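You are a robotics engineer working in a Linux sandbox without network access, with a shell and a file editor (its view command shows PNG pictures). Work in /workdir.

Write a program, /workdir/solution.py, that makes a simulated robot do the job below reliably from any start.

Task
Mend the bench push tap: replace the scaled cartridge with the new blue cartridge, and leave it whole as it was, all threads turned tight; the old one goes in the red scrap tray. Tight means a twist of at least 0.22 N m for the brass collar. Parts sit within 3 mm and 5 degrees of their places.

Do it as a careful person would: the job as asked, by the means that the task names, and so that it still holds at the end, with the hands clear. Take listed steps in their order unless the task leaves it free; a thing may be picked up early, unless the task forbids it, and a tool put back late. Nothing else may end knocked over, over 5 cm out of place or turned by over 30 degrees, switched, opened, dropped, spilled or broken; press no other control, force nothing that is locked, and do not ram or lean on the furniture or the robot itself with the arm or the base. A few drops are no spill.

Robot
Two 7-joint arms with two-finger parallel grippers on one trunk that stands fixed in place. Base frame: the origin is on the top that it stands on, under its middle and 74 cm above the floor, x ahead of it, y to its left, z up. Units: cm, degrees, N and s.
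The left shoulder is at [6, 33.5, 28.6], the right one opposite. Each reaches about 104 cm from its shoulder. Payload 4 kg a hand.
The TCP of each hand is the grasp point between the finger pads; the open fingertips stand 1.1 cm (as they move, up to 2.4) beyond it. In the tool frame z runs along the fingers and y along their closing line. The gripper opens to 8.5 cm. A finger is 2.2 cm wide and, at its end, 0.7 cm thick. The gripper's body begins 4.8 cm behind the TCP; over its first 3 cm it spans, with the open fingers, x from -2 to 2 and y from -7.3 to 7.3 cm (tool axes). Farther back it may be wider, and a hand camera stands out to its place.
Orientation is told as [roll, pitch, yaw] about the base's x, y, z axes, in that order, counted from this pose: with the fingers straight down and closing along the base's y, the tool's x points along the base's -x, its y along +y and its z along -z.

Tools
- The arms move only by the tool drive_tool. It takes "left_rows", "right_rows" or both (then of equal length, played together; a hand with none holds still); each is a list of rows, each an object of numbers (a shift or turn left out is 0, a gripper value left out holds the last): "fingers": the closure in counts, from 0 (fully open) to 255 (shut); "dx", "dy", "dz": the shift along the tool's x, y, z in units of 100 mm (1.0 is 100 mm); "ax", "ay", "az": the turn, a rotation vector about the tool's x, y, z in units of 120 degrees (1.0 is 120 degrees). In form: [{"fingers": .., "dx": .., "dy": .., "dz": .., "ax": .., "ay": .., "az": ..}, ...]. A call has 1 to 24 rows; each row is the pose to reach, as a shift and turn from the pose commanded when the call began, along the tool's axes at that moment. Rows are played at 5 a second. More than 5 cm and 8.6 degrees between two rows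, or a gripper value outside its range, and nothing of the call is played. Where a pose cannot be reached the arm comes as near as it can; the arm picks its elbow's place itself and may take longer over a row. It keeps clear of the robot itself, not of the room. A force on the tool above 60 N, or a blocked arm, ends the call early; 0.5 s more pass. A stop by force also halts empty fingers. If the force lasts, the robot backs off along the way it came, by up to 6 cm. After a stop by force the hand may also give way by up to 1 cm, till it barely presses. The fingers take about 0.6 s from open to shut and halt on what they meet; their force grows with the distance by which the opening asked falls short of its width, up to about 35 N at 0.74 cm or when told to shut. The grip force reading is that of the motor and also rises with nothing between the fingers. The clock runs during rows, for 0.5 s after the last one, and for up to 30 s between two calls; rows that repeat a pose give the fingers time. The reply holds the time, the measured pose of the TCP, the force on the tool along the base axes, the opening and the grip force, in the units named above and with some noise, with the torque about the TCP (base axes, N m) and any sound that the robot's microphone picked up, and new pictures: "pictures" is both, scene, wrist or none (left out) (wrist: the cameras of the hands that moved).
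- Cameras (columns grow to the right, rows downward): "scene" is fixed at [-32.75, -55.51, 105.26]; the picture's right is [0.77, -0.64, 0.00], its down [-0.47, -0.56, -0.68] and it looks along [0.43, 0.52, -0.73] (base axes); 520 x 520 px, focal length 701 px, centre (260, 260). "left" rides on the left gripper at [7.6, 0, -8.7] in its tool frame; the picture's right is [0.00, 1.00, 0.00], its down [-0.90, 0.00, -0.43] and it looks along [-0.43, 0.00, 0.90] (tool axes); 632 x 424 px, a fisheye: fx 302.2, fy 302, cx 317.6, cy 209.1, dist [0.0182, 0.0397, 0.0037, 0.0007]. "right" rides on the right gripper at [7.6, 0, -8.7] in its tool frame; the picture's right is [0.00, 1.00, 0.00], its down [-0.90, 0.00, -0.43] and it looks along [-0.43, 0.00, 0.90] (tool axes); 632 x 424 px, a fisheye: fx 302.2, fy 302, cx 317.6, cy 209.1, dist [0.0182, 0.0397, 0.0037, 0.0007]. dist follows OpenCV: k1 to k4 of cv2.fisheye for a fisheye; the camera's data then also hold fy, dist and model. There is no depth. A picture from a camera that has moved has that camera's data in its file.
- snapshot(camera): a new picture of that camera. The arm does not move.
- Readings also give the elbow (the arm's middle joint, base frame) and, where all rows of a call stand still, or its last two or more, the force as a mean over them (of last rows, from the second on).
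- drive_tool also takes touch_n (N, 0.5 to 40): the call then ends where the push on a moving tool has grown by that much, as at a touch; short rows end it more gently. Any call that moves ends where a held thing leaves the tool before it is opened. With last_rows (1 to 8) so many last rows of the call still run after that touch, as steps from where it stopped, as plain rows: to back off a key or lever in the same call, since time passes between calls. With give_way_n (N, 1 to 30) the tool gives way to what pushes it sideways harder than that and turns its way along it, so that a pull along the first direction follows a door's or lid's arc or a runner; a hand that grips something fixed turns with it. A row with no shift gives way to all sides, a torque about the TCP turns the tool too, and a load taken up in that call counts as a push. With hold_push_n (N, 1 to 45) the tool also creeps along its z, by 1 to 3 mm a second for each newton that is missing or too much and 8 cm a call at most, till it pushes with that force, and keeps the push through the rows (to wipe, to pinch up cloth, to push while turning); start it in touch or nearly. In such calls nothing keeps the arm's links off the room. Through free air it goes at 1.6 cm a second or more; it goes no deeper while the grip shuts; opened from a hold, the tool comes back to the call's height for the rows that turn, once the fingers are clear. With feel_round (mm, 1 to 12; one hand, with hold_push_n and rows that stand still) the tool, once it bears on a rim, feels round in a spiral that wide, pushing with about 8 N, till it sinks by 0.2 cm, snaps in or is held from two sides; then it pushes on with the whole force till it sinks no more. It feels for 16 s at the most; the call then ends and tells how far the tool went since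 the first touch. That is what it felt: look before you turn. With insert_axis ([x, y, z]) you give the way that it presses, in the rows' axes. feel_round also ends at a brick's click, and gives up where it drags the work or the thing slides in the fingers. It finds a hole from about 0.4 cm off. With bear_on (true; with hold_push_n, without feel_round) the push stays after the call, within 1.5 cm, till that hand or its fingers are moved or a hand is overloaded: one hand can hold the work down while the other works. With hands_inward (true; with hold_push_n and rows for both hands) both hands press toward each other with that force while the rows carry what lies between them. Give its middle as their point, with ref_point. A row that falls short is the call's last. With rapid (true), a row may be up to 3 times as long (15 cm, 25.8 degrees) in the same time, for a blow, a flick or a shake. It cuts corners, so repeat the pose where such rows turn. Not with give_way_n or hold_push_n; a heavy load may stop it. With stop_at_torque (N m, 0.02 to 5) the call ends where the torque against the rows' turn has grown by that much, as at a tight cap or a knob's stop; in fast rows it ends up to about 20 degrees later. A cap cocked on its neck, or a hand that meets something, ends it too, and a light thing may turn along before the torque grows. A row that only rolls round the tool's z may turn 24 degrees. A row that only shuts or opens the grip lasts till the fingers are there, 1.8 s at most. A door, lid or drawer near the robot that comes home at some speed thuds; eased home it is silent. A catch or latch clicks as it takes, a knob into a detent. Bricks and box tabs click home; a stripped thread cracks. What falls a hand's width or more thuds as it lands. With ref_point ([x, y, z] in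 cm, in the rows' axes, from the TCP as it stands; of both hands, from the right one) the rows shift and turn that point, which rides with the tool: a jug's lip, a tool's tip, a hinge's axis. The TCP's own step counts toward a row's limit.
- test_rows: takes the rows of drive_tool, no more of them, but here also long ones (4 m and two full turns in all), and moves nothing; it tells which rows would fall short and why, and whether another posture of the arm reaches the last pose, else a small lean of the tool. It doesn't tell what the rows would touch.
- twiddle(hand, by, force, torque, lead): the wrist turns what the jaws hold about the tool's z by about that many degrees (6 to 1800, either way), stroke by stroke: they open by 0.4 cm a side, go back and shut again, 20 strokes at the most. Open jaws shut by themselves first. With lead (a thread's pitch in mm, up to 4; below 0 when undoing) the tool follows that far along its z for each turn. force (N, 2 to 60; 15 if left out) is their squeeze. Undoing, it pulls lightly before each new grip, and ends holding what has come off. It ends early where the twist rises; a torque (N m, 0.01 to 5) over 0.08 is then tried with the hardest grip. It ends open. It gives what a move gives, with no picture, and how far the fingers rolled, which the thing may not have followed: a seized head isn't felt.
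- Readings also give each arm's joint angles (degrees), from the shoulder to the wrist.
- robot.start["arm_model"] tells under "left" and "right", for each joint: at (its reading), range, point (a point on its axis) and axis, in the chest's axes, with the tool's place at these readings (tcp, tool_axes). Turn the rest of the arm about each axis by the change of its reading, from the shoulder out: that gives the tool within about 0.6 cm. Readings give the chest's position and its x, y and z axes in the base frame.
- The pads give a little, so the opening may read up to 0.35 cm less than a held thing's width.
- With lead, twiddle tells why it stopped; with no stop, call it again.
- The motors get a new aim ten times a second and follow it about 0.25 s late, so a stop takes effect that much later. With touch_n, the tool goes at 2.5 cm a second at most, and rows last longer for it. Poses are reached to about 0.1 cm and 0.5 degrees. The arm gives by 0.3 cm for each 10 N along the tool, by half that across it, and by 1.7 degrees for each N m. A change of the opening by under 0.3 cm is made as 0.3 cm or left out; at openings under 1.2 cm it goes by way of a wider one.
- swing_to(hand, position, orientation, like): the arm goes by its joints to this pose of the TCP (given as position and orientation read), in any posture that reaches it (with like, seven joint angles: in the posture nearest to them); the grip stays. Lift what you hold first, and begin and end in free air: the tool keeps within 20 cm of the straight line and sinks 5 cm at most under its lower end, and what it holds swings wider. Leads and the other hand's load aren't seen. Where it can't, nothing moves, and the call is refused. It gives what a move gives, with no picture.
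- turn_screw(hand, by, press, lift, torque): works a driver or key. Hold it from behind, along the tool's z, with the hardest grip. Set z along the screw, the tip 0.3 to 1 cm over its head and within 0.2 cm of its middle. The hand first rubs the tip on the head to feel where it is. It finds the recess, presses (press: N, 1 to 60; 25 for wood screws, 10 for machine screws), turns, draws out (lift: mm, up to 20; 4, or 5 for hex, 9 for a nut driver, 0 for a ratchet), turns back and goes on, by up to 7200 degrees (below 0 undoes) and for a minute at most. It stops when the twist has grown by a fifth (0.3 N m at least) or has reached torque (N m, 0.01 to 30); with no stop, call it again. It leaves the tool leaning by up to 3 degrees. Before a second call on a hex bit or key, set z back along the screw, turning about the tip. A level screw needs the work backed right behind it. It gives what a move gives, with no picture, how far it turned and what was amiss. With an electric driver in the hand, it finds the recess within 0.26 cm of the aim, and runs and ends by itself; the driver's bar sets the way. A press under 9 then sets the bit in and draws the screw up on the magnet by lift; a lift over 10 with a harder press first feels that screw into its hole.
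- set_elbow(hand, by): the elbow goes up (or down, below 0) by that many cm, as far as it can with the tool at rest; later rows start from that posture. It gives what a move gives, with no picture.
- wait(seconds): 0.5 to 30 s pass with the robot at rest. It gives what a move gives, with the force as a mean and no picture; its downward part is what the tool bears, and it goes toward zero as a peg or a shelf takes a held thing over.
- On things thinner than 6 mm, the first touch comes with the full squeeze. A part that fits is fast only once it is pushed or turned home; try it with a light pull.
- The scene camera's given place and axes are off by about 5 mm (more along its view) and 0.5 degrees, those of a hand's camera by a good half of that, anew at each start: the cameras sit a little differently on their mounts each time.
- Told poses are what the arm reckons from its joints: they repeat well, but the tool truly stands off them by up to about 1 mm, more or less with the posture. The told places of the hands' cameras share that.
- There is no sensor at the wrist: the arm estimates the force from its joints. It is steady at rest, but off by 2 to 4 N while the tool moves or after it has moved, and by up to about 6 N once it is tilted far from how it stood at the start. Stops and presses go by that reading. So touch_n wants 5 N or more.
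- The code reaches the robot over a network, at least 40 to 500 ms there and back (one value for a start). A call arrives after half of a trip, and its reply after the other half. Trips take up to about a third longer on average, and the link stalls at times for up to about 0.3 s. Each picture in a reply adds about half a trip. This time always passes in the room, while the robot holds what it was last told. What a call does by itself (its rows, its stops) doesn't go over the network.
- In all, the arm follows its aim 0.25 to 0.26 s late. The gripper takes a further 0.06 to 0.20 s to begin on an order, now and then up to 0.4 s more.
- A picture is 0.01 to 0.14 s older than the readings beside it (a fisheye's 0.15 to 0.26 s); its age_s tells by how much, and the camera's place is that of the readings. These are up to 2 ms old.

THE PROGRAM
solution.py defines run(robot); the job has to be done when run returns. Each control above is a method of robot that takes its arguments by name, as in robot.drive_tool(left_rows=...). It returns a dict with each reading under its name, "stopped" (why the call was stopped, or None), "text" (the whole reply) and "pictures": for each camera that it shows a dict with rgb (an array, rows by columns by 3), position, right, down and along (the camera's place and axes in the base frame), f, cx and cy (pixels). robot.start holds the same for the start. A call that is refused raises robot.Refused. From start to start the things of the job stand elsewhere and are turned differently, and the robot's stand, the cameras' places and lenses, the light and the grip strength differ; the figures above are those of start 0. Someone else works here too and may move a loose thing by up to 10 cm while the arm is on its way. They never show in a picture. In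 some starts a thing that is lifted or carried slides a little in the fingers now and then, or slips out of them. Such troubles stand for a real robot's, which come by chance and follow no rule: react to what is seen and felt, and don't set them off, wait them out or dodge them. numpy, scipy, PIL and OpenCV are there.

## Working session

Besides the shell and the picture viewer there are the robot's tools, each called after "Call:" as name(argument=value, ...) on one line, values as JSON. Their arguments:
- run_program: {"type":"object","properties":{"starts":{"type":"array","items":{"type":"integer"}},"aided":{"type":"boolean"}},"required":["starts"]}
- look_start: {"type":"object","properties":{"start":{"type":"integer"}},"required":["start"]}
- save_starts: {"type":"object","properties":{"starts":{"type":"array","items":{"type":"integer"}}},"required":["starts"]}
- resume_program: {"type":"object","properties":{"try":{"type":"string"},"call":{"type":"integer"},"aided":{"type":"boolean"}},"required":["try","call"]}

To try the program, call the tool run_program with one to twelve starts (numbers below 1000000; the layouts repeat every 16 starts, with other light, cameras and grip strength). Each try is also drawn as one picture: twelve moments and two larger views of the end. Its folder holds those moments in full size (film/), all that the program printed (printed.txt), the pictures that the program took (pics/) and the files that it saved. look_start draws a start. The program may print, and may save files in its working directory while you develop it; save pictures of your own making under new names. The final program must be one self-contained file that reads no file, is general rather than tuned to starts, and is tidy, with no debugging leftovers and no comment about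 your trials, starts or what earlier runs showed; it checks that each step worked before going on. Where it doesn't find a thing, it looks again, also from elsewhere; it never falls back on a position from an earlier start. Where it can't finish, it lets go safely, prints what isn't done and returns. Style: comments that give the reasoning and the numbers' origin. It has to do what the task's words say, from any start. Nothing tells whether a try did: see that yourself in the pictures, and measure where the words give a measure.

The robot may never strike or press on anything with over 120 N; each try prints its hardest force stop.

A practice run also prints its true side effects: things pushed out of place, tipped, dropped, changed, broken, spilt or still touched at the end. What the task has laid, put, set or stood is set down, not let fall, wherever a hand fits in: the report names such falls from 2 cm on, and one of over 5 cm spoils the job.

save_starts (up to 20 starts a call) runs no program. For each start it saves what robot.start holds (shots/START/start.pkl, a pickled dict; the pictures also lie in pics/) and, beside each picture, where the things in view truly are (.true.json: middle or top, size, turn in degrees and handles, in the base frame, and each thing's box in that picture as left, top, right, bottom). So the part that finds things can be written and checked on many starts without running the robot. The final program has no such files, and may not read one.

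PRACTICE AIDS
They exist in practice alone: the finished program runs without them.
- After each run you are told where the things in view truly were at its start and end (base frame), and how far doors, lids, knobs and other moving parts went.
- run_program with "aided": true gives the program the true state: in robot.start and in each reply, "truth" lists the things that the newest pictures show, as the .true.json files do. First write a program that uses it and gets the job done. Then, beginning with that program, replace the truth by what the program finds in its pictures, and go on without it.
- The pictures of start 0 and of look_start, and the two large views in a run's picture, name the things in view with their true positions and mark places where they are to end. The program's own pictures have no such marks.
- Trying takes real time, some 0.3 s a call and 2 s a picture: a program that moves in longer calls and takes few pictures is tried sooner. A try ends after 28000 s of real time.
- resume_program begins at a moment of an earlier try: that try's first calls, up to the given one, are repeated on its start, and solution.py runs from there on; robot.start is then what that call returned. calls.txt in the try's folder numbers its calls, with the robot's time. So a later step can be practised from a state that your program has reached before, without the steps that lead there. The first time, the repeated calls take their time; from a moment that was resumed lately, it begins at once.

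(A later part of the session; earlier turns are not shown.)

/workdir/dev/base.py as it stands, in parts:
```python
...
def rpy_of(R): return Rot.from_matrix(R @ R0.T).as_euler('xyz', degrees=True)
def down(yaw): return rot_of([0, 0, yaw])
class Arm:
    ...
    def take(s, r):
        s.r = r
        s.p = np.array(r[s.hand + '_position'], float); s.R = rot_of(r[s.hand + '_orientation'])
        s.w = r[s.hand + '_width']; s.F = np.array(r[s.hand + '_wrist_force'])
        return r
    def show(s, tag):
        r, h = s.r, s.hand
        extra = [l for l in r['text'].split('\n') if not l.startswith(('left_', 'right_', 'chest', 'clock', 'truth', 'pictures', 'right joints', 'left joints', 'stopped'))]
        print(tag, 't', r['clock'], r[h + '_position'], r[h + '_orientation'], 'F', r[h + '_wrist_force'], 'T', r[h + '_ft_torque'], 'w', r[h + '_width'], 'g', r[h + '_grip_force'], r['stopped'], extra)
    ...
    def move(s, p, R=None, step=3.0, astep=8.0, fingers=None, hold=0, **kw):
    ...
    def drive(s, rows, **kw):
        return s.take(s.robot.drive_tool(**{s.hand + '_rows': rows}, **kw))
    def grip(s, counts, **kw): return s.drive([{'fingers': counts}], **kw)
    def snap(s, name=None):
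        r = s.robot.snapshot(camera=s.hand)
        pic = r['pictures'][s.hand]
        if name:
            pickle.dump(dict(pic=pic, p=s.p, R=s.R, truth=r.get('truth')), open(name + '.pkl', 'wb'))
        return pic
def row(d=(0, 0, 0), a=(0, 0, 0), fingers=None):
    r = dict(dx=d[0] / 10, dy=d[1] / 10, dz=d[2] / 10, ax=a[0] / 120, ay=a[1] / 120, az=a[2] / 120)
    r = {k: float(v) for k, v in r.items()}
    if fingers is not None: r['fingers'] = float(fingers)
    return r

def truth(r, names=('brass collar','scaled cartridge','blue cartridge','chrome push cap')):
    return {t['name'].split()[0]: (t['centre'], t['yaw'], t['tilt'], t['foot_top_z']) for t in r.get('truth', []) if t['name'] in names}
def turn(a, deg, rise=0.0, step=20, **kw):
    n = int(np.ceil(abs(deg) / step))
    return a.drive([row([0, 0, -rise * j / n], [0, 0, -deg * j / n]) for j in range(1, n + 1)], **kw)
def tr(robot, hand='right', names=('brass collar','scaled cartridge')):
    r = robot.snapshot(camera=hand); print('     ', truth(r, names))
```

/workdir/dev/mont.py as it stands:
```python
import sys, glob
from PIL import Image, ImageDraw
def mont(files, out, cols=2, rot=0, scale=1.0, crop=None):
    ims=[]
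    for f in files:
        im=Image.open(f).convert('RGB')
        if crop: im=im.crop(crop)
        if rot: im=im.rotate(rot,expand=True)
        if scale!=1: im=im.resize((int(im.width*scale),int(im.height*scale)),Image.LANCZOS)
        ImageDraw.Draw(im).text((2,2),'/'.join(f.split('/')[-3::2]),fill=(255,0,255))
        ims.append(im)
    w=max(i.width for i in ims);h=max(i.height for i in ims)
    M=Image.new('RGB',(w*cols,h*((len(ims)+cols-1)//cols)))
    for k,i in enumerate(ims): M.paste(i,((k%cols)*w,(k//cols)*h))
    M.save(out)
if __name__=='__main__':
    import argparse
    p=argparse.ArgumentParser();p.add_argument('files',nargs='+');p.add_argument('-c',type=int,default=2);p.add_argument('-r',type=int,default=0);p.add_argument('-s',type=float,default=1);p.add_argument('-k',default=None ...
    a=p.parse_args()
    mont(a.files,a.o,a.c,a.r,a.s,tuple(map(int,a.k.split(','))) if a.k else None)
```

View /workdir/pics/m.png

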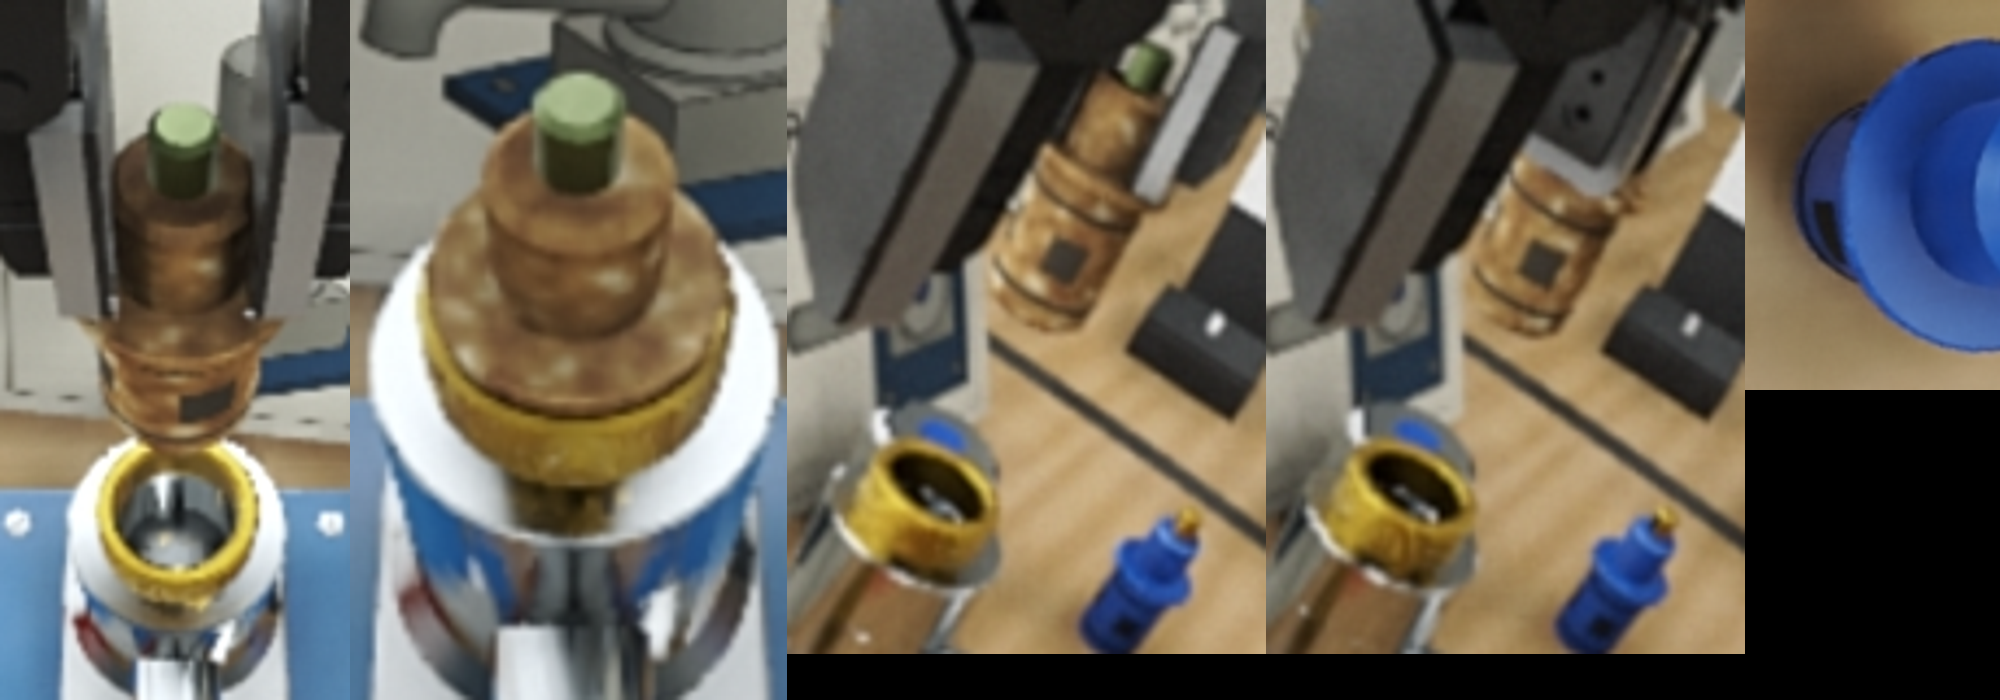

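```bash
cd /workdir; tail -2 runs/009_start0/calls.txt; cat > dev/e7.py <<'EOF'
def run(robot):
    a = Arm(robot, 'right')
    a.move([19, -1, 22], down(0), astep=20)
    for off in ([0.1, 0], [0.2, 0], [0, 0.2], [0.3, 0], [-0.45, 0], [0, 0]):
        p = np.array([18.99 + off[0], -0.99 + off[1], 0])
        a.move(p + [0, 0, 17.7], down(0), step=1.5); a.show('above %s' % off)
        a.move(p + [0, 0, 13.0], down(0), step=0.4, touch_n=10); a.show('   touch')
        tr(robot)
    a.grip(90); a.show('open')
    a.move([19, -1, 18], down(0))
    a.move([21, 9.5, 18], down(-90))
    a.move([21, 9.5, 2.6], down(-90))
    a.grip(255); a.show('grip'); 
    a.move([21, 9.5, 18], down(-90))
    a.move([19, -1, 18], down(0)); a.snap('held')
    a.move([19, -1, 15], down(30)); a.show('above')
    a.move([19, -1, 12], down(30), step=0.3, touch_n=6); a.show('touch'); tr(robot)
EOF
cat dev/base.py dev/e7.py > solution.py; sed -i 's/r\[.stopped.\], extra/(r["stopped"] or "")[:70], extra/' dev/base.py solution.py
```

```text
110 224.4 s drive_tool
111 224.6 s snapshot
```

Call:
resume_program(try="009_start0", call=111, aided=true)

```text
start 0: the program ran to its end; ended at 267 s after 30 calls; force stops 1, the hardest at 60 N; side effects: pt worn is still touched; picture: runs/010_start0/film.png
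truly, at the start (base frame, cm): blue cartridge middle [13.8, -15.9, 3.2], turned -1.0 degrees; chrome push cap middle [19.0, -1.0, 12.1], turned -90.0 degrees; scrap top [15.0, 19.0, 0.4], turned -87.0 degrees; push tap leaflet middle [35.1, -3.4, 13.3], turned -96.0 degrees; red scrap tray middle [15.0, 19.0, 1.6], turned -87.0 degrees
truly, at the end (base frame, cm): blue cartridge middle [13.8, -15.9, 3.2], turned -1.0 degrees; brass collar middle [20.9, 9.5, 1.1], turned 150.0 degrees; chrome push cap middle [22.0, -12.0, 2.6], turned -96.0 degrees; scaled cartridge middle [19.1, -1.0, 10.5], turned -82.0 degrees; scrap top [15.0, 19.0, 0.4], turned -87.0 degrees; push tap leaflet middle [35.1, -3.4, 13.3], turned -96.0 degrees; red scrap tray middle [15.0, 19.0, 1.6], turned -87.0 degrees; tank hood middle [18.5, -40.5, 1.7], turned -86.0 degrees; hand wipe carton middle [-0.5, 53.0, 0.9], turned 3.0 degrees
]), 'scaled': ([19.1, -1.0, 10.6], -90.0, 1, [7.4, 13.7])}
above [0, 0.2] t 237.7 [19.05, -0.81, 17.67] [-0.1, 0.1, -0.3] F [-1.6, -0.3, 1.3] T [0.08, -0.25, -0.22] w 1.81 g 34.8  []
   touch t 241.0 [18.99, -0.87, 13.59] [-0.3, -0.3, 0.0] F [-0.8, -1.3, 2.8] T [-0.11, -0.17, -0.08] w 1.81 g 35.4 stopped in row 12 (right hand): the force on the tool changed by as mu []
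      {'brass': ([20.9, 9.5, 1.1], 150.0, 0, [0.0, 2.1]), 'scaled': ([19.0, -0.9, 10.6], -90.0, 0, [7.4, 13.7])}
above [0.3, 0] t 242.4 [19.28, -0.88, 17.74] [0.1, 0.1, 0.0] F [-2.2, 1.0, 1.2] T [-0.41, -0.36, -0.16] w 1.81 g 34.7  []
   touch t 244.0 [19.22, -0.88, 16.75] [0.0, 0.1, 0.0] F [-1.3, -0.7, 1.3] T [-0.09, -0.18, -0.32] w 1.81 g 34.9 stopped in row 5 (right hand): the force on the tool changed by as muc []
      {'brass': ([20.9, 9.5, 1.1], 150.0, 0, [0.0, 2.1]), 'scaled': ([19.2, -0.9, 13.7], -90.0, 1, [10.6, 16.9])}
above [-0.45, 0] t 245.0 [18.65, -1.11, 17.64] [0.1, 0.1, 0.0] F [0.2, 0.4, 1.2] T [-0.07, 0.01, -0.24] w 1.81 g 34.2  []
   touch t 246.5 [18.59, -1.01, 16.95] [0.0, 0.1, 0.0] F [-0.7, -1.1, 1.9] T [-0.03, -0.27, -0.03] w 1.81 g 35.0 stopped in row 4 (right hand): the force on the tool changed by as muc []
      {'brass': ([20.9, 9.5, 1.1], 150.0, 0, [0.0, 2.1]), 'scaled': ([18.6, -1.0, 13.9], -90.0, 1, [10.7, 17.1])}
above [0, 0] t 247.6 [19.02, -0.98, 17.67] [0.1, 0.1, 0.0] F [-0.3, 0.7, 1.7] T [-0.37, -0.27, -0.18] w 1.81 g 34.6  []
   touch t 250.8 [19.02, -0.98, 13.59] [0.0, 0.1, 0.0] F [-2.0, -0.4, 3.7] T [-0.12, -0.38, -0.07] w 1.81 g 35.1 stopped in row 12 (right hand): the force on the tool changed by as mu []
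      {'brass': ([20.9, 9.5, 1.1], 150.0, 0, [0.0, 2.1]), 'scaled': ([19.0, -1.0, 10.6], -90.0, 1, [7.4, 13.8])}
open t 252.2 [19.02, -0.98, 13.58] [0.0, 0.1, 0.0] F [-1.9, -0.2, 2.9] T [-0.13, -0.35, -0.05] w 5.55 g 0.0  []
grip t 259.7 [21.1, 10.64, 12.31] [0.0, 5.6, -89.8] F [-1.0, -2.6, 2.2] T [0.29, -0.22, -0.08] w 0.0 g 28.6  ['stops so far: 1, the hardest at 60 N']
above t 265.8 [19.09, -0.73, 16.07] [0.1, -0.5, 29.9] F [-0.8, -2.5, 28.0] T [-0.18, -0.02, -0.08] w 0.0 g 25.4  ['stops so far: 1, the hardest at 60 N']
touch t 266.9 [19.04, -0.8, 16.09] [0.0, -0.6, 30.0] F [0.0, 0.0, 4.4] T [-0.14, -0.05, -0.06] w 0.0 g 28.1 stopped in row 2 (right hand): the force on the tool changed by as muc ['stops so far: 1, the hardest at 60 N']
      {'brass': ([20.9, 9.5, 1.1], 150.0, 0, [0.0, 2.1]), 'scaled': ([19.1, -1.0, 10.5], -82.0, 0, [7.4, 13.7])}
```

```bash
cd /workdir; head -10 runs/010*/printed.txt; tail -1 runs/010*/calls.txt
```

```text
above [0.1, 0] t 228.4 [18.99, -0.96, 17.7] [0.1, 0.2, 0.1] F [0.2, -1.1, 0.4] T [0.1, -0.2, -0.2] w 1.81 g 35.1  []
   touch t 231.6 [19.1, -1.01, 13.57] [0.1, -0.2, 0.0] F [-0.6, 0.8, 2.6] T [-0.1, -0.02, 0.11] w 1.81 g 34.8 stopped in row 12 (right hand): the force on the tool changed by as mu []
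      {'brass': ([20.9, 9.5, 1.1], 150.0, 0, [0.0, 2.1]), 'scaled': ([19.1, -1.0, 10.6], -90.0, 0, [7.4, 13.7])}
above [0.2, 0] t 233.1 [19.28, -0.97, 17.75] [0.1, -0.2, 0.0] F [0.0, -0.4, -0.9] T [-0.05, -0.16, -0.08] w 1.81 g 34.3  []
   touch t 236.2 [19.11, -0.99, 13.61] [-0.1, 0.1, 0.1] F [-1.4, 0.9, 3.3] T [-0.17, -0.24, 0.06] w 1.81 g 34.3 stopped in row 12 (right hand): the force on the tool changed by as mu []
      {'brass': ([20.9, 9.5, 1.1], 150.0, 0, [0.0, 2.1]), 'scaled': ([19.1, -1.0, 10.6], -90.0, 1, [7.4, 13.7])}
above [0, 0.2] t 237.7 [19.05, -0.81, 17.67] [-0.1, 0.1, -0.3] F [-1.6, -0.3, 1.3] T [0.08, -0.25, -0.22] w 1.81 g 34.8  []
   touch t 241.0 [18.99, -0.87, 13.59] [-0.3, -0.3, 0.0] F [-0.8, -1.3, 2.8] T [-0.11, -0.17, -0.08] w 1.81 g 35.4 stopped in row 12 (right hand): the force on the tool changed by as mu []
      {'brass': ([20.9, 9.5, 1.1], 150.0, 0, [0.0, 2.1]), 'scaled': ([19.0, -0.9, 10.6], -90.0, 0, [7.4, 13.7])}
above [0.3, 0] t 242.4 [19.28, -0.88, 17.74] [0.1, 0.1, 0.0] F [-2.2, 1.0, 1.2] T [-0.41, -0.36, -0.16] w 1.81 g 34.7  []
141 267.0 s snapshot
```

```bash
cd /workdir; ls runs/010_start0/film; sed -n '128,141p' runs/010_start0/calls.txt; python3 dev/mont.py $(ls runs/010_start0/film/* | tail -n 5 | head -3) -c 3 -s 1.0
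```

```text
00_185s.png
01_196s.png
02_196s.png
03_207s.png
04_220s.png
05_220s.png
06_232s.png
07_232s.png
08_244s.png
09_258s.png
10_258s.png
11_267s.png
128 247.6 s drive_tool
129 250.8 s drive_tool
130 251.0 s snapshot
131 252.2 s drive_tool
132 253.3 s drive_tool
133 256.4 s drive_tool
134 258.1 s drive_tool
135 259.7 s drive_tool
136 260.9 s drive_tool
137 264.2 s drive_tool
138 264.3 s snapshot
139 265.8 s drive_tool
140 266.9 s drive_tool
141 267.0 s snapshot
```

View /workdir/pics/m.png

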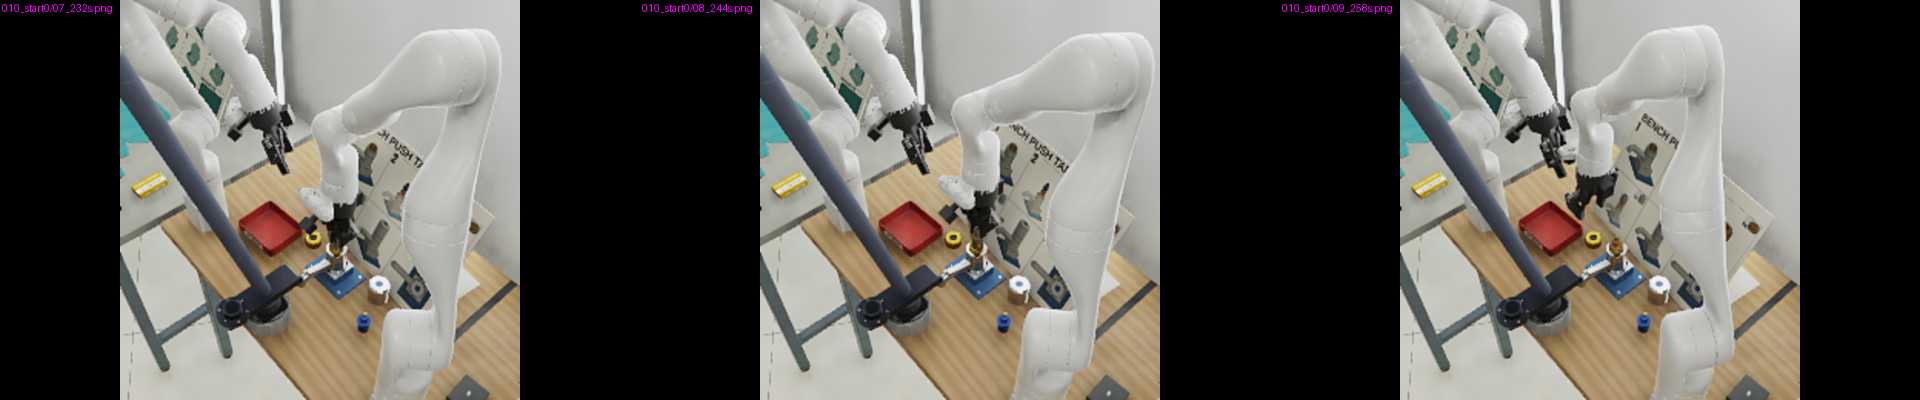

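```bash
cd /workdir; cat > dev/e8.py <<'EOF'
def run(robot):
    a = Arm(robot, 'right'); b = Arm(robot, 'left')
    b.move([35, 38, 42], down(20)); b.show('left parked'); print(b.r['left_joint angles'])
    a.move([19, -1, 18], down(0))
    a.move([21, 9.5, 18], down(-90))
    a.move([21, 9.5, 2.7], down(-90), touch_n=None or 20); a.show('down')
    a.grip(255); a.show('grip'); 
    a.move([21, 9.5, 18], down(-90))
    a.move([19, -1, 18], down(0)); a.snap('held')
    a.move([19, -1, 15], down(30)); a.show('above')
    a.move([19, -1, 12], down(30), step=0.3, touch_n=6); a.show('touch'); tr(robot)
    a.drive([row([0, 0, 0.2])]*2); a.show('press')
    for k in range(5):
        turn(a, -30, -0.0125, step=15, stop_at_torque=0.4); a.show('turn')
    tr(robot)
    a.drive([row([0, 0, -0.5])]*2); a.show('pull'); tr(robot)
    a.drive([row([0, 0, 0.3])]*2); a.show('back')
EOF
cat dev/base.py dev/e8.py > solution.py
```

```text
(no output)
```

Call:
resume_program(try="010_start0", call=131, aided=true)

```text
start 0: the program ran to its end; ended at 284 s after 21 calls; force stops 0; side effects: pt worn is still touched; picture: runs/011_start0/film.png
truly, at the start (base frame, cm): blue cartridge middle [13.8, -15.9, 3.2], turned -1.0 degrees; chrome push cap middle [19.0, -1.0, 12.1], turned -90.0 degrees; scrap top [15.0, 19.0, 0.4], turned -87.0 degrees; push tap leaflet middle [35.1, -3.4, 13.3], turned -96.0 degrees; red scrap tray middle [15.0, 19.0, 1.6], turned -87.0 degrees
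truly, at the end (base frame, cm): blue cartridge middle [13.8, -15.9, 3.2], turned -1.0 degrees; brass collar middle [19.7, 8.9, 1.1], turned 150.0 degrees; chrome push cap middle [22.0, -12.0, 2.6], turned -96.0 degrees; scaled cartridge middle [19.0, -0.9, 10.6], turned -99.0 degrees; scrap top [15.0, 19.0, 0.4], turned -87.0 degrees; push tap leaflet middle [35.1, -3.4, 13.3], turned -96.0 degrees; red scrap tray middle [15.0, 19.0, 1.6], turned -87.0 degrees; tank hood middle [18.5, -40.5, 1.7], turned -86.0 degrees
left parked t 255.2 [34.94, 38.06, 42.06] [0.0, -0.1, 20.1] F [0.3, -2.3, -2.0] T [0.36, -0.2, 0.06] w 8.51 g 0.0  []
[70.3, -12.9, 64.3, 89.8, 11.7, 95.7, 154.5]
down t 266.2 [21.04, 9.62, 4.03] [-0.1, 0.3, -89.6] F [-0.2, -2.2, 3.5] T [0.0, -0.24, -0.1] w 5.59 g 0.7 stopped in row 6 (right hand): the force on the tool changed by as muc []
grip t 267.6 [21.33, 9.74, 4.49] [0.3, 0.3, -90.1] F [3.1, -0.2, 11.4] T [-0.17, -0.28, 0.01] w 0.0 g 27.6  []
above t 273.9 [19.04, -0.84, 16.07] [-0.3, -0.5, 29.7] F [-0.8, -4.6, 30.8] T [-0.63, -0.06, -0.05] w 0.0 g 25.0  []
touch t 274.9 [19.05, -0.83, 16.09] [-0.1, -0.2, 29.8] F [-0.4, 0.1, 3.2] T [-0.32, -0.2, 0.0] w 0.0 g 28.3 stopped in row 2 (right hand): the force on the tool changed by as muc []
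      {'brass': ([19.7, 8.9, 1.1], 150.0, 0, [0.0, 2.1]), 'scaled': ([19.1, -0.9, 10.5], -82.0, 0, [7.4, 13.7])}
press t 276.1 [19.02, -0.88, 16.09] [0.0, -0.3, 29.7] F [-0.7, 0.5, 7.5] T [-0.22, -0.11, -0.08] w 0.0 g 28.1  []
turn t 277.2 [19.09, -0.95, 16.07] [-0.1, 0.0, -0.4] F [0.0, 1.5, 7.0] T [-0.2, -0.18, -0.13] w 0.0 g 25.5  []
turn t 278.2 [19.05, -0.96, 16.07] [-0.1, 0.1, -30.3] F [-0.8, -1.5, 7.3] T [-0.18, -0.13, -0.04] w 0.0 g 24.9  []
turn t 279.2 [19.12, -0.96, 16.07] [0.0, 0.0, -60.7] F [-0.2, -2.3, 10.1] T [-0.18, -0.25, -0.13] w 0.0 g 27.8  []
turn t 280.2 [19.09, -0.98, 16.07] [-0.2, 0.2, -90.5] F [0.4, -1.6, 8.9] T [-0.44, -0.17, -0.17] w 0.0 g 25.0  []
turn t 281.3 [19.09, -0.95, 16.07] [0.0, 0.3, -120.3] F [-1.6, -1.0, 9.8] T [-0.23, -0.19, -0.05] w 0.0 g 28.1  []
      {'brass': ([19.7, 8.9, 1.1], 150.0, 0, [0.0, 2.1]), 'scaled': ([18.9, -0.9, 10.5], -99.0, 0, [7.4, 13.7])}
pull t 282.5 [19.01, -0.91, 16.33] [0.0, 0.3, -120.4] F [-0.1, -0.8, 1.8] T [-0.01, -0.02, -0.11] w 0.0 g 28.0  []
      {'brass': ([19.7, 8.9, 1.1], 150.0, 0, [0.0, 2.1]), 'scaled': ([18.9, -0.9, 10.6], -99.0, 0, [7.4, 13.7])}
back t 283.7 [19.06, -0.92, 16.09] [0.0, 0.3, -120.2] F [-1.8, 0.1, 6.8] T [-0.19, -0.17, 0.01] w 0.0 g 28.1  []
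```

```bash
cd /workdir; head -4 runs/011*/printed.txt; tail -1 runs/011*/calls.txt
```

```text
left parked t 255.2 [34.94, 38.06, 42.06] [0.0, -0.1, 20.1] F [0.3, -2.3, -2.0] T [0.36, -0.2, 0.06] w 8.51 g 0.0  []
[70.3, -12.9, 64.3, 89.8, 11.7, 95.7, 154.5]
down t 266.2 [21.04, 9.62, 4.03] [-0.1, 0.3, -89.6] F [-0.2, -2.2, 3.5] T [0.0, -0.24, -0.1] w 5.59 g 0.7 stopped in row 6 (right hand): the force on the tool changed by as muc []
grip t 267.6 [21.33, 9.74, 4.49] [0.3, 0.3, -90.1] F [3.1, -0.2, 11.4] T [-0.17, -0.28, 0.01] w 0.0 g 27.6  []
152 283.7 s drive_tool
```

```bash
cd /workdir; ls runs/011_start0/film; sed -n '131,138p' runs/011_start0/calls.txt; python3 dev/mont.py $(ls runs/011_start0/film/* | head -n 8) -c 4 -s 2.6 -k 200,200,380,320
```

```text
00_224s.png
01_224s.png
02_236s.png
03_236s.png
04_251s.png
05_251s.png
06_266s.png
07_266s.png
08_280s.png
09_280s.png
10_284s.png
11_284s.png
131 252.2 s drive_tool
132 255.2 s drive_tool
133 256.2 s drive_tool
134 259.3 s drive_tool
135 266.2 s drive_tool
136 267.6 s drive_tool
137 269.2 s drive_tool
138 272.3 s drive_tool
```

View /workdir/pics/m.png

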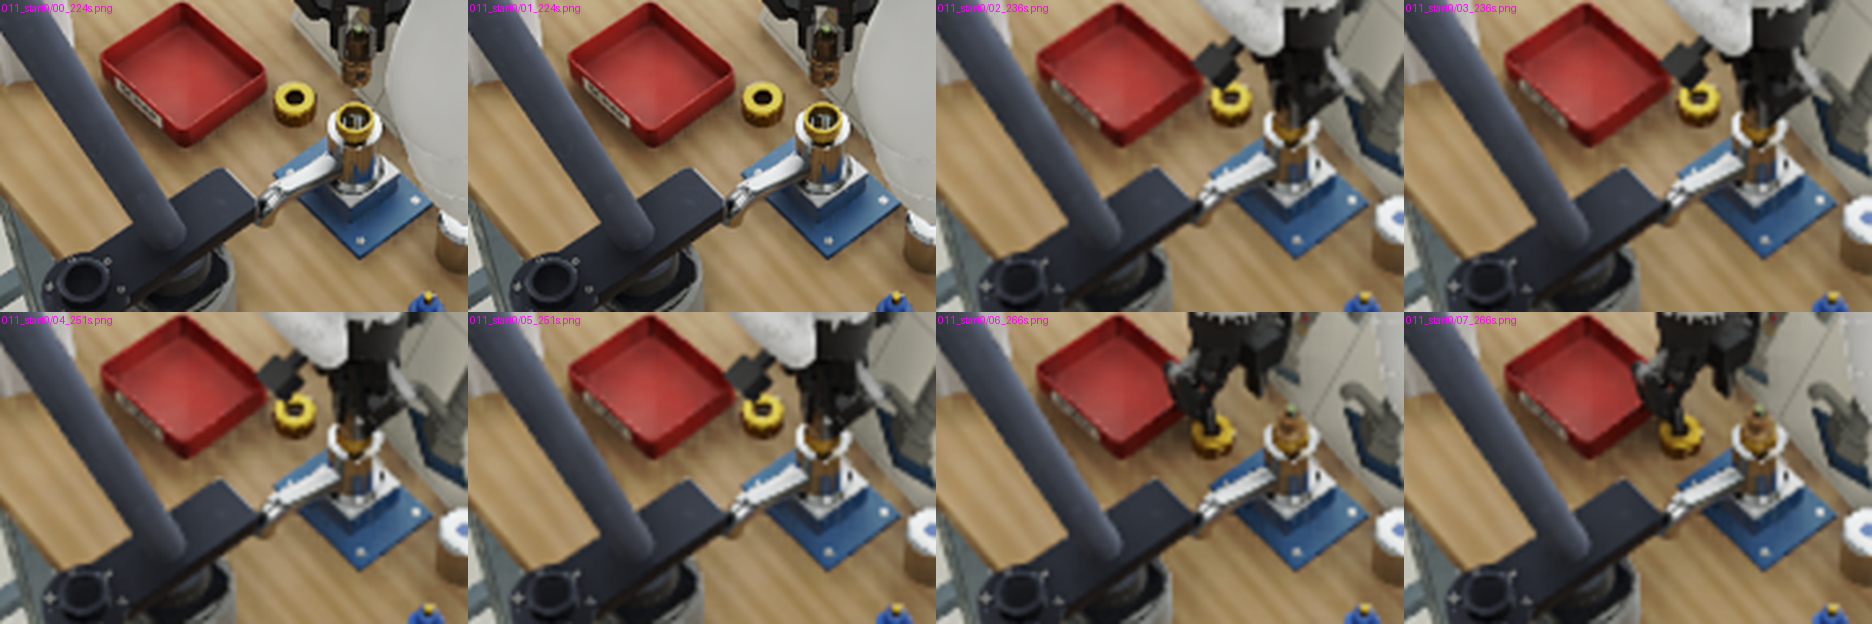

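```bash
cd /workdir; cat > dev/e9.py <<'EOF'
def run(robot):
    a = Arm(robot, 'right')
    a.move([21, 9.5, 7], down(-90))
    r = robot.snapshot(camera='right'); c = truth(r)['brass'][0]; print(c)
    a.move([c[0], c[1], 7], down(-90))
    a.move([c[0], c[1], 2.7], down(-90), touch_n=10); a.show('down')
    a.grip(255); a.show('grip'); 
    a.move([c[0], c[1], 18], down(-90))
    a.move([19, -1, 18], down(0)); a.snap('held'); tr(robot)
    a.move([19, -1, 15], down(30)); a.show('above')
    a.move([19, -1, 12], down(30), step=0.3, touch_n=6); a.show('touch'); tr(robot)
    a.drive([row([0, 0, 0.2])]*2); a.show('press')
    for k in range(5):
        turn(a, -30, -0.0125, step=15, stop_at_torque=0.4); a.show('turn')
    tr(robot)
    a.drive([row([0, 0, -0.5])]*2); a.show('pull'); tr(robot)
    a.drive([row([0, 0, 0.3])]*2); a.show('back')
    for k in range(8):
        a.grip(100)
        turn(a, 30 - rpy_of(a.R)[2], 0, step=24)
        a.move([19, -1, a.p[2]], down(30))
        a.grip(255); a.show('grip')
        turn(a, -150, -0.0625, step=7, stop_at_torque=0.3); a.show('turn'); tr(robot)
        if a.r['stopped']: break
    a.take(robot.wait(seconds=0.5)); a.show('wait')
    for k in range(3):
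        turn(a, -3, 0); a.show('more'); tr(robot)
        if a.r['right_ft_torque'][2] > 0.5: break
EOF
cat dev/base.py dev/e9.py > solution.py
```

```text
(no output)
```

Call:
resume_program(try="011_start0", call=134, aided=true)

```text
start 0: the program ran to its end; ended at 324 s after 47 calls; force stops 0; side effects: pt collar is still touched; picture: runs/012_start0/film.png
truly, at the start (base frame, cm): blue cartridge middle [13.8, -15.9, 3.2], turned -1.0 degrees; chrome push cap middle [19.0, -1.0, 12.1], turned -90.0 degrees; scrap top [15.0, 19.0, 0.4], turned -87.0 degrees; push tap leaflet middle [35.1, -3.4, 13.3], turned -96.0 degrees; red scrap tray middle [15.0, 19.0, 1.6], turned -87.0 degrees
truly, at the end (base frame, cm): blue cartridge middle [13.8, -15.9, 3.2], turned -1.0 degrees; brass collar middle [19.0, -1.0, 10.9], turned 62.0 degrees; chrome push cap middle [22.0, -12.0, 2.6], turned -96.0 degrees; scaled cartridge middle [18.9, -1.0, 10.6], turned -90.0 degrees; scrap top [15.0, 19.0, 0.4], turned -87.0 degrees; push tap leaflet middle [35.1, -3.4, 13.3], turned -96.0 degrees; red scrap tray middle [15.0, 19.0, 1.6], turned -87.0 degrees; tank hood middle [18.5, -40.5, 1.7], turned -86.0 degrees
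0.06] w 4.03 g 33.9  []
turn t 281.9 [19.01, -0.94, 12.68] [-0.1, 0.0, -119.8] F [-2.7, 2.6, 6.1] T [-0.19, -0.24, 0.01] w 4.03 g 34.4  []
      {'brass': ([19.0, -1.0, 11.1], 126.0, 0, [10.0, 12.1]), 'scaled': ([18.9, -1.0, 10.6], -90.0, 0, [7.4, 13.7])}
pull t 283.1 [19.02, -0.94, 12.69] [-0.2, 0.0, -119.9] F [-1.3, 5.8, -7.8] T [-0.1, -0.18, -0.02] w 4.03 g 34.4  []
      {'brass': ([19.0, -1.0, 11.1], 126.0, 0, [10.0, 12.1]), 'scaled': ([18.9, -1.0, 10.6], -90.0, 0, [7.4, 13.7])}
back t 284.5 [19.02, -0.94, 12.69] [-0.2, 0.0, -119.9] F [-2.3, 3.9, 0.5] T [-0.16, -0.24, 0.0] w 4.03 g 33.8  []
grip t 290.7 [18.91, -1.02, 12.74] [-0.1, 0.0, 30.0] F [-3.2, 1.8, 1.2] T [-0.24, -0.15, -0.05] w 4.03 g 34.6  []
turn t 295.8 [19.04, -0.92, 12.67] [-0.2, 0.2, -120.0] F [0.3, 3.8, 2.3] T [-0.28, -0.15, -0.04] w 4.03 g 34.6  []
      {'brass': ([19.0, -1.0, 11.0], -23.0, 0, [9.9, 12.1]), 'scaled': ([18.9, -1.0, 10.6], -90.0, 0, [7.4, 13.7])}
grip t 302.7 [18.91, -1.02, 12.69] [-0.2, 0.1, 29.7] F [-0.7, -1.1, 1.8] T [-0.11, -0.04, -0.17] w 4.03 g 34.8  []
turn t 308.1 [19.07, -0.87, 12.65] [-0.2, -0.1, -120.4] F [2.9, 1.9, 1.8] T [0.06, 0.09, 0.02] w 4.03 g 34.5  []
      {'brass': ([19.0, -1.0, 10.9], -173.0, 0, [9.9, 12.0]), 'scaled': ([18.9, -1.0, 10.6], -90.0, 0, [7.4, 13.7])}
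grip t 314.2 [18.93, -1.0, 12.59] [-0.2, 0.0, 30.3] F [-1.4, -1.8, 1.8] T [0.13, -0.41, -0.13] w 4.03 g 34.1  []
turn t 320.1 [19.0, -0.93, 12.54] [-0.2, 0.0, -85.5] F [-0.3, 0.4, 2.1] T [-0.32, 0.1, 0.12] w 4.03 g 34.9 stopped in row 18 (right hand): the torque grew by the amount asked; t []
      {'brass': ([19.0, -1.0, 10.9], 71.0, 0, [9.8, 11.9]), 'scaled': ([18.9, -1.0, 10.6], -90.0, 0, [7.4, 13.7])}
wait t 321.4 [19.0, -0.93, 12.54] [-0.2, 0.0, -85.5] F [0.3, 0.0, 1.7] T [-0.33, 0.12, 0.1] w 4.03 g 34.7  []
more t 322.2 [19.01, -0.93, 12.54] [-0.2, 0.0, -88.5] F [0.1, -0.4, 2.0] T [-0.14, -0.09, 0.11] w 4.03 g 34.7  []
      {'brass': ([19.0, -1.0, 10.9], 68.0, 0, [9.8, 11.9]), 'scaled': ([18.9, -1.0, 10.6], -90.0, 0, [7.4, 13.7])}
more t 323.2 [19.01, -0.93, 12.54] [-0.2, 0.0, -91.4] F [-1.9, 0.0, 3.8] T [-0.29, -0.39, 0.01] w 4.03 g 34.9  []
      {'brass': ([19.0, -1.0, 10.9], 65.0, 0, [9.8, 11.9]), 'scaled': ([18.9, -1.0, 10.6], -90.0, 0, [7.4, 13.7])}
more t 324.2 [19.01, -0.93, 12.54] [-0.2, 0.0, -94.5] F [-2.1, -0.2, 2.6] T [-0.23, -0.43, 0.09] w 4.03 g 35.0  []
      {'brass': ([19.0, -1.0, 10.9], 62.0, 0, [9.8, 11.9]), 'scaled': ([18.9, -1.0, 10.6], -90.0, 0, [7.4, 13.7])}
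```

```bash
cd /workdir; cat runs/012*/printed.txt | sed "s/, 'scaled.*//" | head -32; tail -1 runs/012*/calls.txt
```

```text
[18.0, 8.8, 1.1]
down t 264.4 [17.99, 8.8, 2.64] [0.0, -0.4, -90.2] F [-0.2, 0.8, 0.7] T [-0.31, -0.03, -0.12] w 5.55 g 0.2  []
grip t 266.0 [18.0, 8.81, 2.66] [0.0, -0.3, -90.2] F [-0.4, 0.6, 1.3] T [-0.29, -0.03, -0.1] w 4.03 g 35.0  []
      {'brass': ([19.0, -1.0, 16.3], -115.0, 1, [15.2, 17.3])
above t 272.7 [18.96, -1.02, 14.92] [-0.1, 0.1, 30.0] F [-0.3, -0.4, 1.3] T [-0.13, -0.04, 0.02] w 4.03 g 34.2  []
touch t 275.3 [18.95, -1.0, 12.79] [-0.1, 0.0, 30.0] F [-1.4, 1.5, 2.5] T [-0.49, -0.28, 0.02] w 4.03 g 34.3 stopped in row 10 (right hand): the force on the tool changed by as mu []
      {'brass': ([19.0, -1.0, 11.1], -84.0, 0, [10.1, 12.2])
press t 276.4 [18.96, -1.01, 12.79] [-0.1, 0.0, 30.0] F [-3.5, 1.5, 7.3] T [-0.53, -0.24, -0.01] w 4.03 g 33.9  []
turn t 277.5 [18.96, -0.98, 12.78] [-0.1, 0.2, 0.4] F [-3.6, 1.1, 7.6] T [-0.29, -0.27, -0.09] w 4.03 g 34.1  []
turn t 278.7 [18.96, -0.96, 12.76] [-0.1, 0.1, -29.7] F [-3.5, 0.3, 8.5] T [-0.32, -0.06, -0.07] w 4.03 g 34.2  []
turn t 279.8 [18.98, -0.95, 12.75] [-0.1, 0.2, -59.9] F [-3.3, 0.2, 7.5] T [-0.24, -0.07, -0.14] w 4.03 g 34.2  []
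turn t 280.8 [18.99, -0.95, 12.74] [-0.1, 0.2, -89.8] F [-2.8, -0.2, 6.2] T [0.09, -0.04, 0.06] w 4.03 g 33.9  []
turn t 281.9 [19.01, -0.94, 12.68] [-0.1, 0.0, -119.8] F [-2.7, 2.6, 6.1] T [-0.19, -0.24, 0.01] w 4.03 g 34.4  []
      {'brass': ([19.0, -1.0, 11.1], 126.0, 0, [10.0, 12.1])
pull t 283.1 [19.02, -0.94, 12.69] [-0.2, 0.0, -119.9] F [-1.3, 5.8, -7.8] T [-0.1, -0.18, -0.02] w 4.03 g 34.4  []
      {'brass': ([19.0, -1.0, 11.1], 126.0, 0, [10.0, 12.1])
back t 284.5 [19.02, -0.94, 12.69] [-0.2, 0.0, -119.9] F [-2.3, 3.9, 0.5] T [-0.16, -0.24, 0.0] w 4.03 g 33.8  []
grip t 290.7 [18.91, -1.02, 12.74] [-0.1, 0.0, 30.0] F [-3.2, 1.8, 1.2] T [-0.24, -0.15, -0.05] w 4.03 g 34.6  []
turn t 295.8 [19.04, -0.92, 12.67] [-0.2, 0.2, -120.0] F [0.3, 3.8, 2.3] T [-0.28, -0.15, -0.04] w 4.03 g 34.6  []
      {'brass': ([19.0, -1.0, 11.0], -23.0, 0, [9.9, 12.1])
grip t 302.7 [18.91, -1.02, 12.69] [-0.2, 0.1, 29.7] F [-0.7, -1.1, 1.8] T [-0.11, -0.04, -0.17] w 4.03 g 34.8  []
turn t 308.1 [19.07, -0.87, 12.65] [-0.2, -0.1, -120.4] F [2.9, 1.9, 1.8] T [0.06, 0.09, 0.02] w 4.03 g 34.5  []
      {'brass': ([19.0, -1.0, 10.9], -173.0, 0, [9.9, 12.0])
grip t 314.2 [18.93, -1.0, 12.59] [-0.2, 0.0, 30.3] F [-1.4, -1.8, 1.8] T [0.13, -0.41, -0.13] w 4.03 g 34.1  []
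turn t 320.1 [19.0, -0.93, 12.54] [-0.2, 0.0, -85.5] F [-0.3, 0.4, 2.1] T [-0.32, 0.1, 0.12] w 4.03 g 34.9 stopped in row 18 (right hand): the torque grew by the amount asked; t []
      {'brass': ([19.0, -1.0, 10.9], 71.0, 0, [9.8, 11.9])
wait t 321.4 [19.0, -0.93, 12.54] [-0.2, 0.0, -85.5] F [0.3, 0.0, 1.7] T [-0.33, 0.12, 0.1] w 4.03 g 34.7  []
more t 322.2 [19.01, -0.93, 12.54] [-0.2, 0.0, -88.5] F [0.1, -0.4, 2.0] T [-0.14, -0.09, 0.11] w 4.03 g 34.7  []
      {'brass': ([19.0, -1.0, 10.9], 68.0, 0, [9.8, 11.9])
more t 323.2 [19.01, -0.93, 12.54] [-0.2, 0.0, -91.4] F [-1.9, 0.0, 3.8] T [-0.29, -0.39, 0.01] w 4.03 g 34.9  []
      {'brass': ([19.0, -1.0, 10.9], 65.0, 0, [9.8, 11.9])
more t 324.2 [19.01, -0.93, 12.54] [-0.2, 0.0, -94.5] F [-2.1, -0.2, 2.6] T [-0.23, -0.43, 0.09] w 4.03 g 35.0  []
181 324.3 s snapshot
```

```bash
cd /workdir; cat > dev/e10.py <<'EOF'
def run(robot):
    a = Arm(robot, 'right')
    def back():
        a.grip(100)
        turn(a, 30 - rpy_of(a.R)[2], 0, step=24)
        a.move([18.99, -0.98, a.p[2]-0.03], down(30))
        a.grip(255); a.show('grip')
    for k in range(3):
        back()
        turn(a, -150, -0.0625, step=15, stop_at_torque=0.5); a.show('turn'); tr(robot, names=('brass collar',))
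    back()
    for k in range(22):
        turn(a, -5, 0); a.show('more')
        if k % 4 == 3: tr(robot, names=('brass collar',))
    tr(robot, names=('brass collar',))
EOF
cat dev/base.py dev/e10.py > solution.py
```

```text
(no output)
```

Call:
resume_program(try="012_start0", call=181, aided=true)

```text
start 0: the program ran to its end; ended at 376 s after 50 calls; force stops 0; side effects: pt collar is still touched; picture: runs/013_start0/film.png
truly, at the start (base frame, cm): blue cartridge middle [13.8, -15.9, 3.2], turned -1.0 degrees; chrome push cap middle [19.0, -1.0, 12.1], turned -90.0 degrees; scrap top [15.0, 19.0, 0.4], turned -87.0 degrees; push tap leaflet middle [35.1, -3.4, 13.3], turned -96.0 degrees; red scrap tray middle [15.0, 19.0, 1.6], turned -87.0 degrees
truly, at the end (base frame, cm): blue cartridge middle [13.8, -15.9, 3.2], turned -1.0 degrees; brass collar middle [19.0, -1.0, 10.7], turned -90.0 degrees; chrome push cap middle [22.0, -12.0, 2.6], turned -96.0 degrees; scaled cartridge middle [18.9, -1.0, 10.6], turned -90.0 degrees; scrap top [15.0, 19.0, 0.4], turned -87.0 degrees; push tap leaflet middle [35.1, -3.4, 13.3], turned -96.0 degrees; red scrap tray middle [15.0, 19.0, 1.6], turned -87.0 degrees; tank hood middle [18.5, -40.5, 1.7], turned -86.0 degrees
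 t 359.7 [18.97, -0.98, 12.25] [-0.2, 0.0, 9.6] F [-1.6, -2.2, 2.1] T [0.08, -0.13, -0.05] w 4.0 g 34.6  []
      {'brass': ([19.0, -1.0, 10.7], -29.0, 0, [9.6, 11.7])}
more t 360.7 [18.97, -0.98, 12.25] [-0.2, 0.0, 4.6] F [-0.4, 1.0, 1.0] T [-0.43, -0.01, -0.06] w 4.0 g 34.4  []
more t 361.5 [18.97, -0.98, 12.25] [-0.2, 0.0, -0.2] F [-0.6, 0.0, 1.1] T [-0.03, -0.17, -0.12] w 4.0 g 34.1  []
more t 362.4 [18.97, -0.98, 12.25] [-0.2, 0.0, -5.1] F [0.4, -1.2, 2.9] T [0.18, -0.03, -0.07] w 4.0 g 34.6  []
more t 363.2 [18.97, -0.98, 12.24] [-0.2, 0.0, -10.1] F [1.3, 0.4, 3.6] T [0.08, 0.06, 0.02] w 4.0 g 34.2  []
      {'brass': ([19.0, -1.0, 10.7], -49.0, 0, [9.6, 11.7])}
more t 364.2 [18.97, -0.98, 12.24] [-0.2, 0.0, -15.1] F [-1.4, -1.1, 2.7] T [0.07, -0.28, 0.09] w 4.0 g 34.4  []
more t 365.0 [18.97, -0.98, 12.24] [-0.2, 0.0, -20.1] F [-0.5, -0.2, 2.3] T [-0.05, -0.19, 0.06] w 4.0 g 34.7  []
more t 365.8 [18.97, -0.97, 12.24] [-0.2, 0.0, -25.3] F [-1.2, 0.8, 2.9] T [-0.27, -0.24, 0.07] w 4.0 g 34.6  []
more t 366.7 [18.97, -0.97, 12.24] [-0.2, 0.0, -30.0] F [-0.8, -1.5, 0.9] T [0.2, -0.14, 0.1] w 4.0 g 34.3  []
      {'brass': ([19.0, -1.0, 10.7], -69.0, 0, [9.6, 11.7])}
more t 367.7 [18.97, -0.97, 12.23] [-0.2, 0.0, -34.9] F [-0.4, -0.2, 2.9] T [-0.07, -0.19, 0.09] w 4.0 g 34.8  []
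more t 368.5 [18.97, -0.97, 12.23] [-0.2, 0.0, -39.8] F [0.4, -0.6, 1.7] T [-0.01, -0.23, 0.05] w 4.0 g 34.7  []
more t 369.3 [18.98, -0.97, 12.23] [-0.2, 0.0, -44.7] F [-1.4, -0.4, 3.0] T [-0.06, -0.25, 0.06] w 4.0 g 34.4  []
more t 370.2 [18.98, -0.97, 12.23] [-0.2, 0.0, -49.7] F [-0.4, 0.1, 2.2] T [-0.22, -0.2, 0.24] w 4.0 g 34.5  []
      {'brass': ([19.0, -1.0, 10.7], -89.0, 0, [9.6, 11.7])}
more t 371.2 [18.94, -0.93, 12.22] [-0.1, 0.1, -54.3] F [1.8, 3.3, 1.9] T [-0.35, -0.04, 0.56] w 4.03 g 35.2  []
more t 372.1 [18.98, -0.98, 12.22] [0.1, 0.3, -59.5] F [1.4, 1.4, 2.3] T [-0.08, -0.05, 0.46] w 4.03 g 35.4  []
more t 372.9 [19.01, -0.99, 12.19] [-0.2, 0.2, -64.7] F [0.6, 0.2, 1.7] T [-0.07, -0.01, 0.24] w 4.03 g 35.0  []
more t 373.7 [19.0, -1.0, 12.19] [0.1, -0.2, -69.9] F [1.1, -0.5, 2.0] T [-0.38, -0.27, 0.19] w 4.0 g 34.7  []
      {'brass': ([19.0, -1.0, 10.7], -90.0, 0, [9.6, 11.7])}
more t 374.8 [19.0, -0.97, 12.19] [0.0, -0.3, -74.7] F [0.1, 0.3, 2.7] T [-0.28, -0.18, 0.16] w 3.92 g 32.3  []
more t 375.6 [18.97, -0.93, 12.21] [0.0, -0.1, -78.7] F [2.6, -0.2, 2.6] T [-0.15, -0.01, 0.72] w 3.96 g 33.7  []
      {'brass': ([19.0, -1.0, 10.7], -90.0, 0, [9.6, 11.7])}
```

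```bash
cd /workdir; cat runs/013*/printed.txt | sed "s/, 'scaled.*//" | head -26; tail -1 runs/013*/calls.txt
```

```text
grip t 328.8 [19.0, -0.99, 12.55] [-0.3, -0.1, 29.9] F [-1.2, -1.6, 1.8] T [0.26, -0.09, -0.04] w 4.03 g 34.8  []
turn t 331.5 [19.01, -0.97, 12.47] [-0.3, -0.1, -120.3] F [0.5, -1.6, 2.1] T [0.12, 0.14, -0.06] w 4.03 g 34.6  []
      {'brass': ([19.0, -1.0, 10.8], -67.0, 0, [9.8, 11.9])}
grip t 337.9 [18.98, -0.99, 12.41] [-0.3, 0.0, 29.9] F [-0.4, -1.0, 2.4] T [0.01, -0.26, -0.08] w 4.0 g 34.3  []
turn t 340.6 [18.99, -0.98, 12.37] [-0.1, 0.1, -120.6] F [1.1, 1.7, 2.3] T [-0.04, 0.05, -0.04] w 4.0 g 34.4  []
      {'brass': ([19.0, -1.0, 10.8], 142.0, 0, [9.7, 11.8])}
grip t 347.0 [19.02, -1.0, 12.39] [0.2, 0.2, 30.1] F [-2.2, -0.7, 4.6] T [0.06, -0.21, -0.12] w 4.0 g 34.6  []
turn t 349.7 [18.99, -1.02, 12.33] [-0.2, 0.1, -120.4] F [-3.6, 0.8, 3.9] T [-0.01, -0.27, 0.07] w 4.0 g 34.9  []
      {'brass': ([19.0, -1.0, 10.7], -9.0, 0, [9.7, 11.8])}
grip t 356.4 [18.97, -0.99, 12.26] [-0.2, 0.0, 29.9] F [-1.2, -1.2, 2.8] T [-0.08, -0.19, -0.08] w 4.0 g 35.0  []
more t 357.2 [18.97, -0.99, 12.26] [-0.2, 0.0, 24.9] F [-1.4, -0.5, 0.7] T [-0.17, -0.21, -0.07] w 4.0 g 34.8  []
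more t 358.1 [18.97, -0.99, 12.26] [-0.2, 0.0, 19.5] F [-1.8, 0.0, 1.7] T [-0.29, -0.28, -0.08] w 4.0 g 34.6  []
more t 358.9 [18.97, -0.99, 12.25] [-0.2, 0.0, 14.6] F [-2.6, -1.0, 1.3] T [-0.18, -0.4, 0.05] w 4.0 g 34.9  []
more t 359.7 [18.97, -0.98, 12.25] [-0.2, 0.0, 9.6] F [-1.6, -2.2, 2.1] T [0.08, -0.13, -0.05] w 4.0 g 34.6  []
      {'brass': ([19.0, -1.0, 10.7], -29.0, 0, [9.6, 11.7])}
more t 360.7 [18.97, -0.98, 12.25] [-0.2, 0.0, 4.6] F [-0.4, 1.0, 1.0] T [-0.43, -0.01, -0.06] w 4.0 g 34.4  []
more t 361.5 [18.97, -0.98, 12.25] [-0.2, 0.0, -0.2] F [-0.6, 0.0, 1.1] T [-0.03, -0.17, -0.12] w 4.0 g 34.1  []
more t 362.4 [18.97, -0.98, 12.25] [-0.2, 0.0, -5.1] F [0.4, -1.2, 2.9] T [0.18, -0.03, -0.07] w 4.0 g 34.6  []
more t 363.2 [18.97, -0.98, 12.24] [-0.2, 0.0, -10.1] F [1.3, 0.4, 3.6] T [0.08, 0.06, 0.02] w 4.0 g 34.2  []
      {'brass': ([19.0, -1.0, 10.7], -49.0, 0, [9.6, 11.7])}
more t 364.2 [18.97, -0.98, 12.24] [-0.2, 0.0, -15.1] F [-1.4, -1.1, 2.7] T [0.07, -0.28, 0.09] w 4.0 g 34.4  []
more t 365.0 [18.97, -0.98, 12.24] [-0.2, 0.0, -20.1] F [-0.5, -0.2, 2.3] T [-0.05, -0.19, 0.06] w 4.0 g 34.7  []
more t 365.8 [18.97, -0.97, 12.24] [-0.2, 0.0, -25.3] F [-1.2, 0.8, 2.9] T [-0.27, -0.24, 0.07] w 4.0 g 34.6  []
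more t 366.7 [18.97, -0.97, 12.24] [-0.2, 0.0, -30.0] F [-0.8, -1.5, 0.9] T [0.2, -0.14, 0.1] w 4.0 g 34.3  []
      {'brass': ([19.0, -1.0, 10.7], -69.0, 0, [9.6, 11.7])}
more t 367.7 [18.97, -0.97, 12.23] [-0.2, 0.0, -34.9] F [-0.4, -0.2, 2.9] T [-0.07, -0.19, 0.09] w 4.0 g 34.8  []
231 375.7 s snapshot
```

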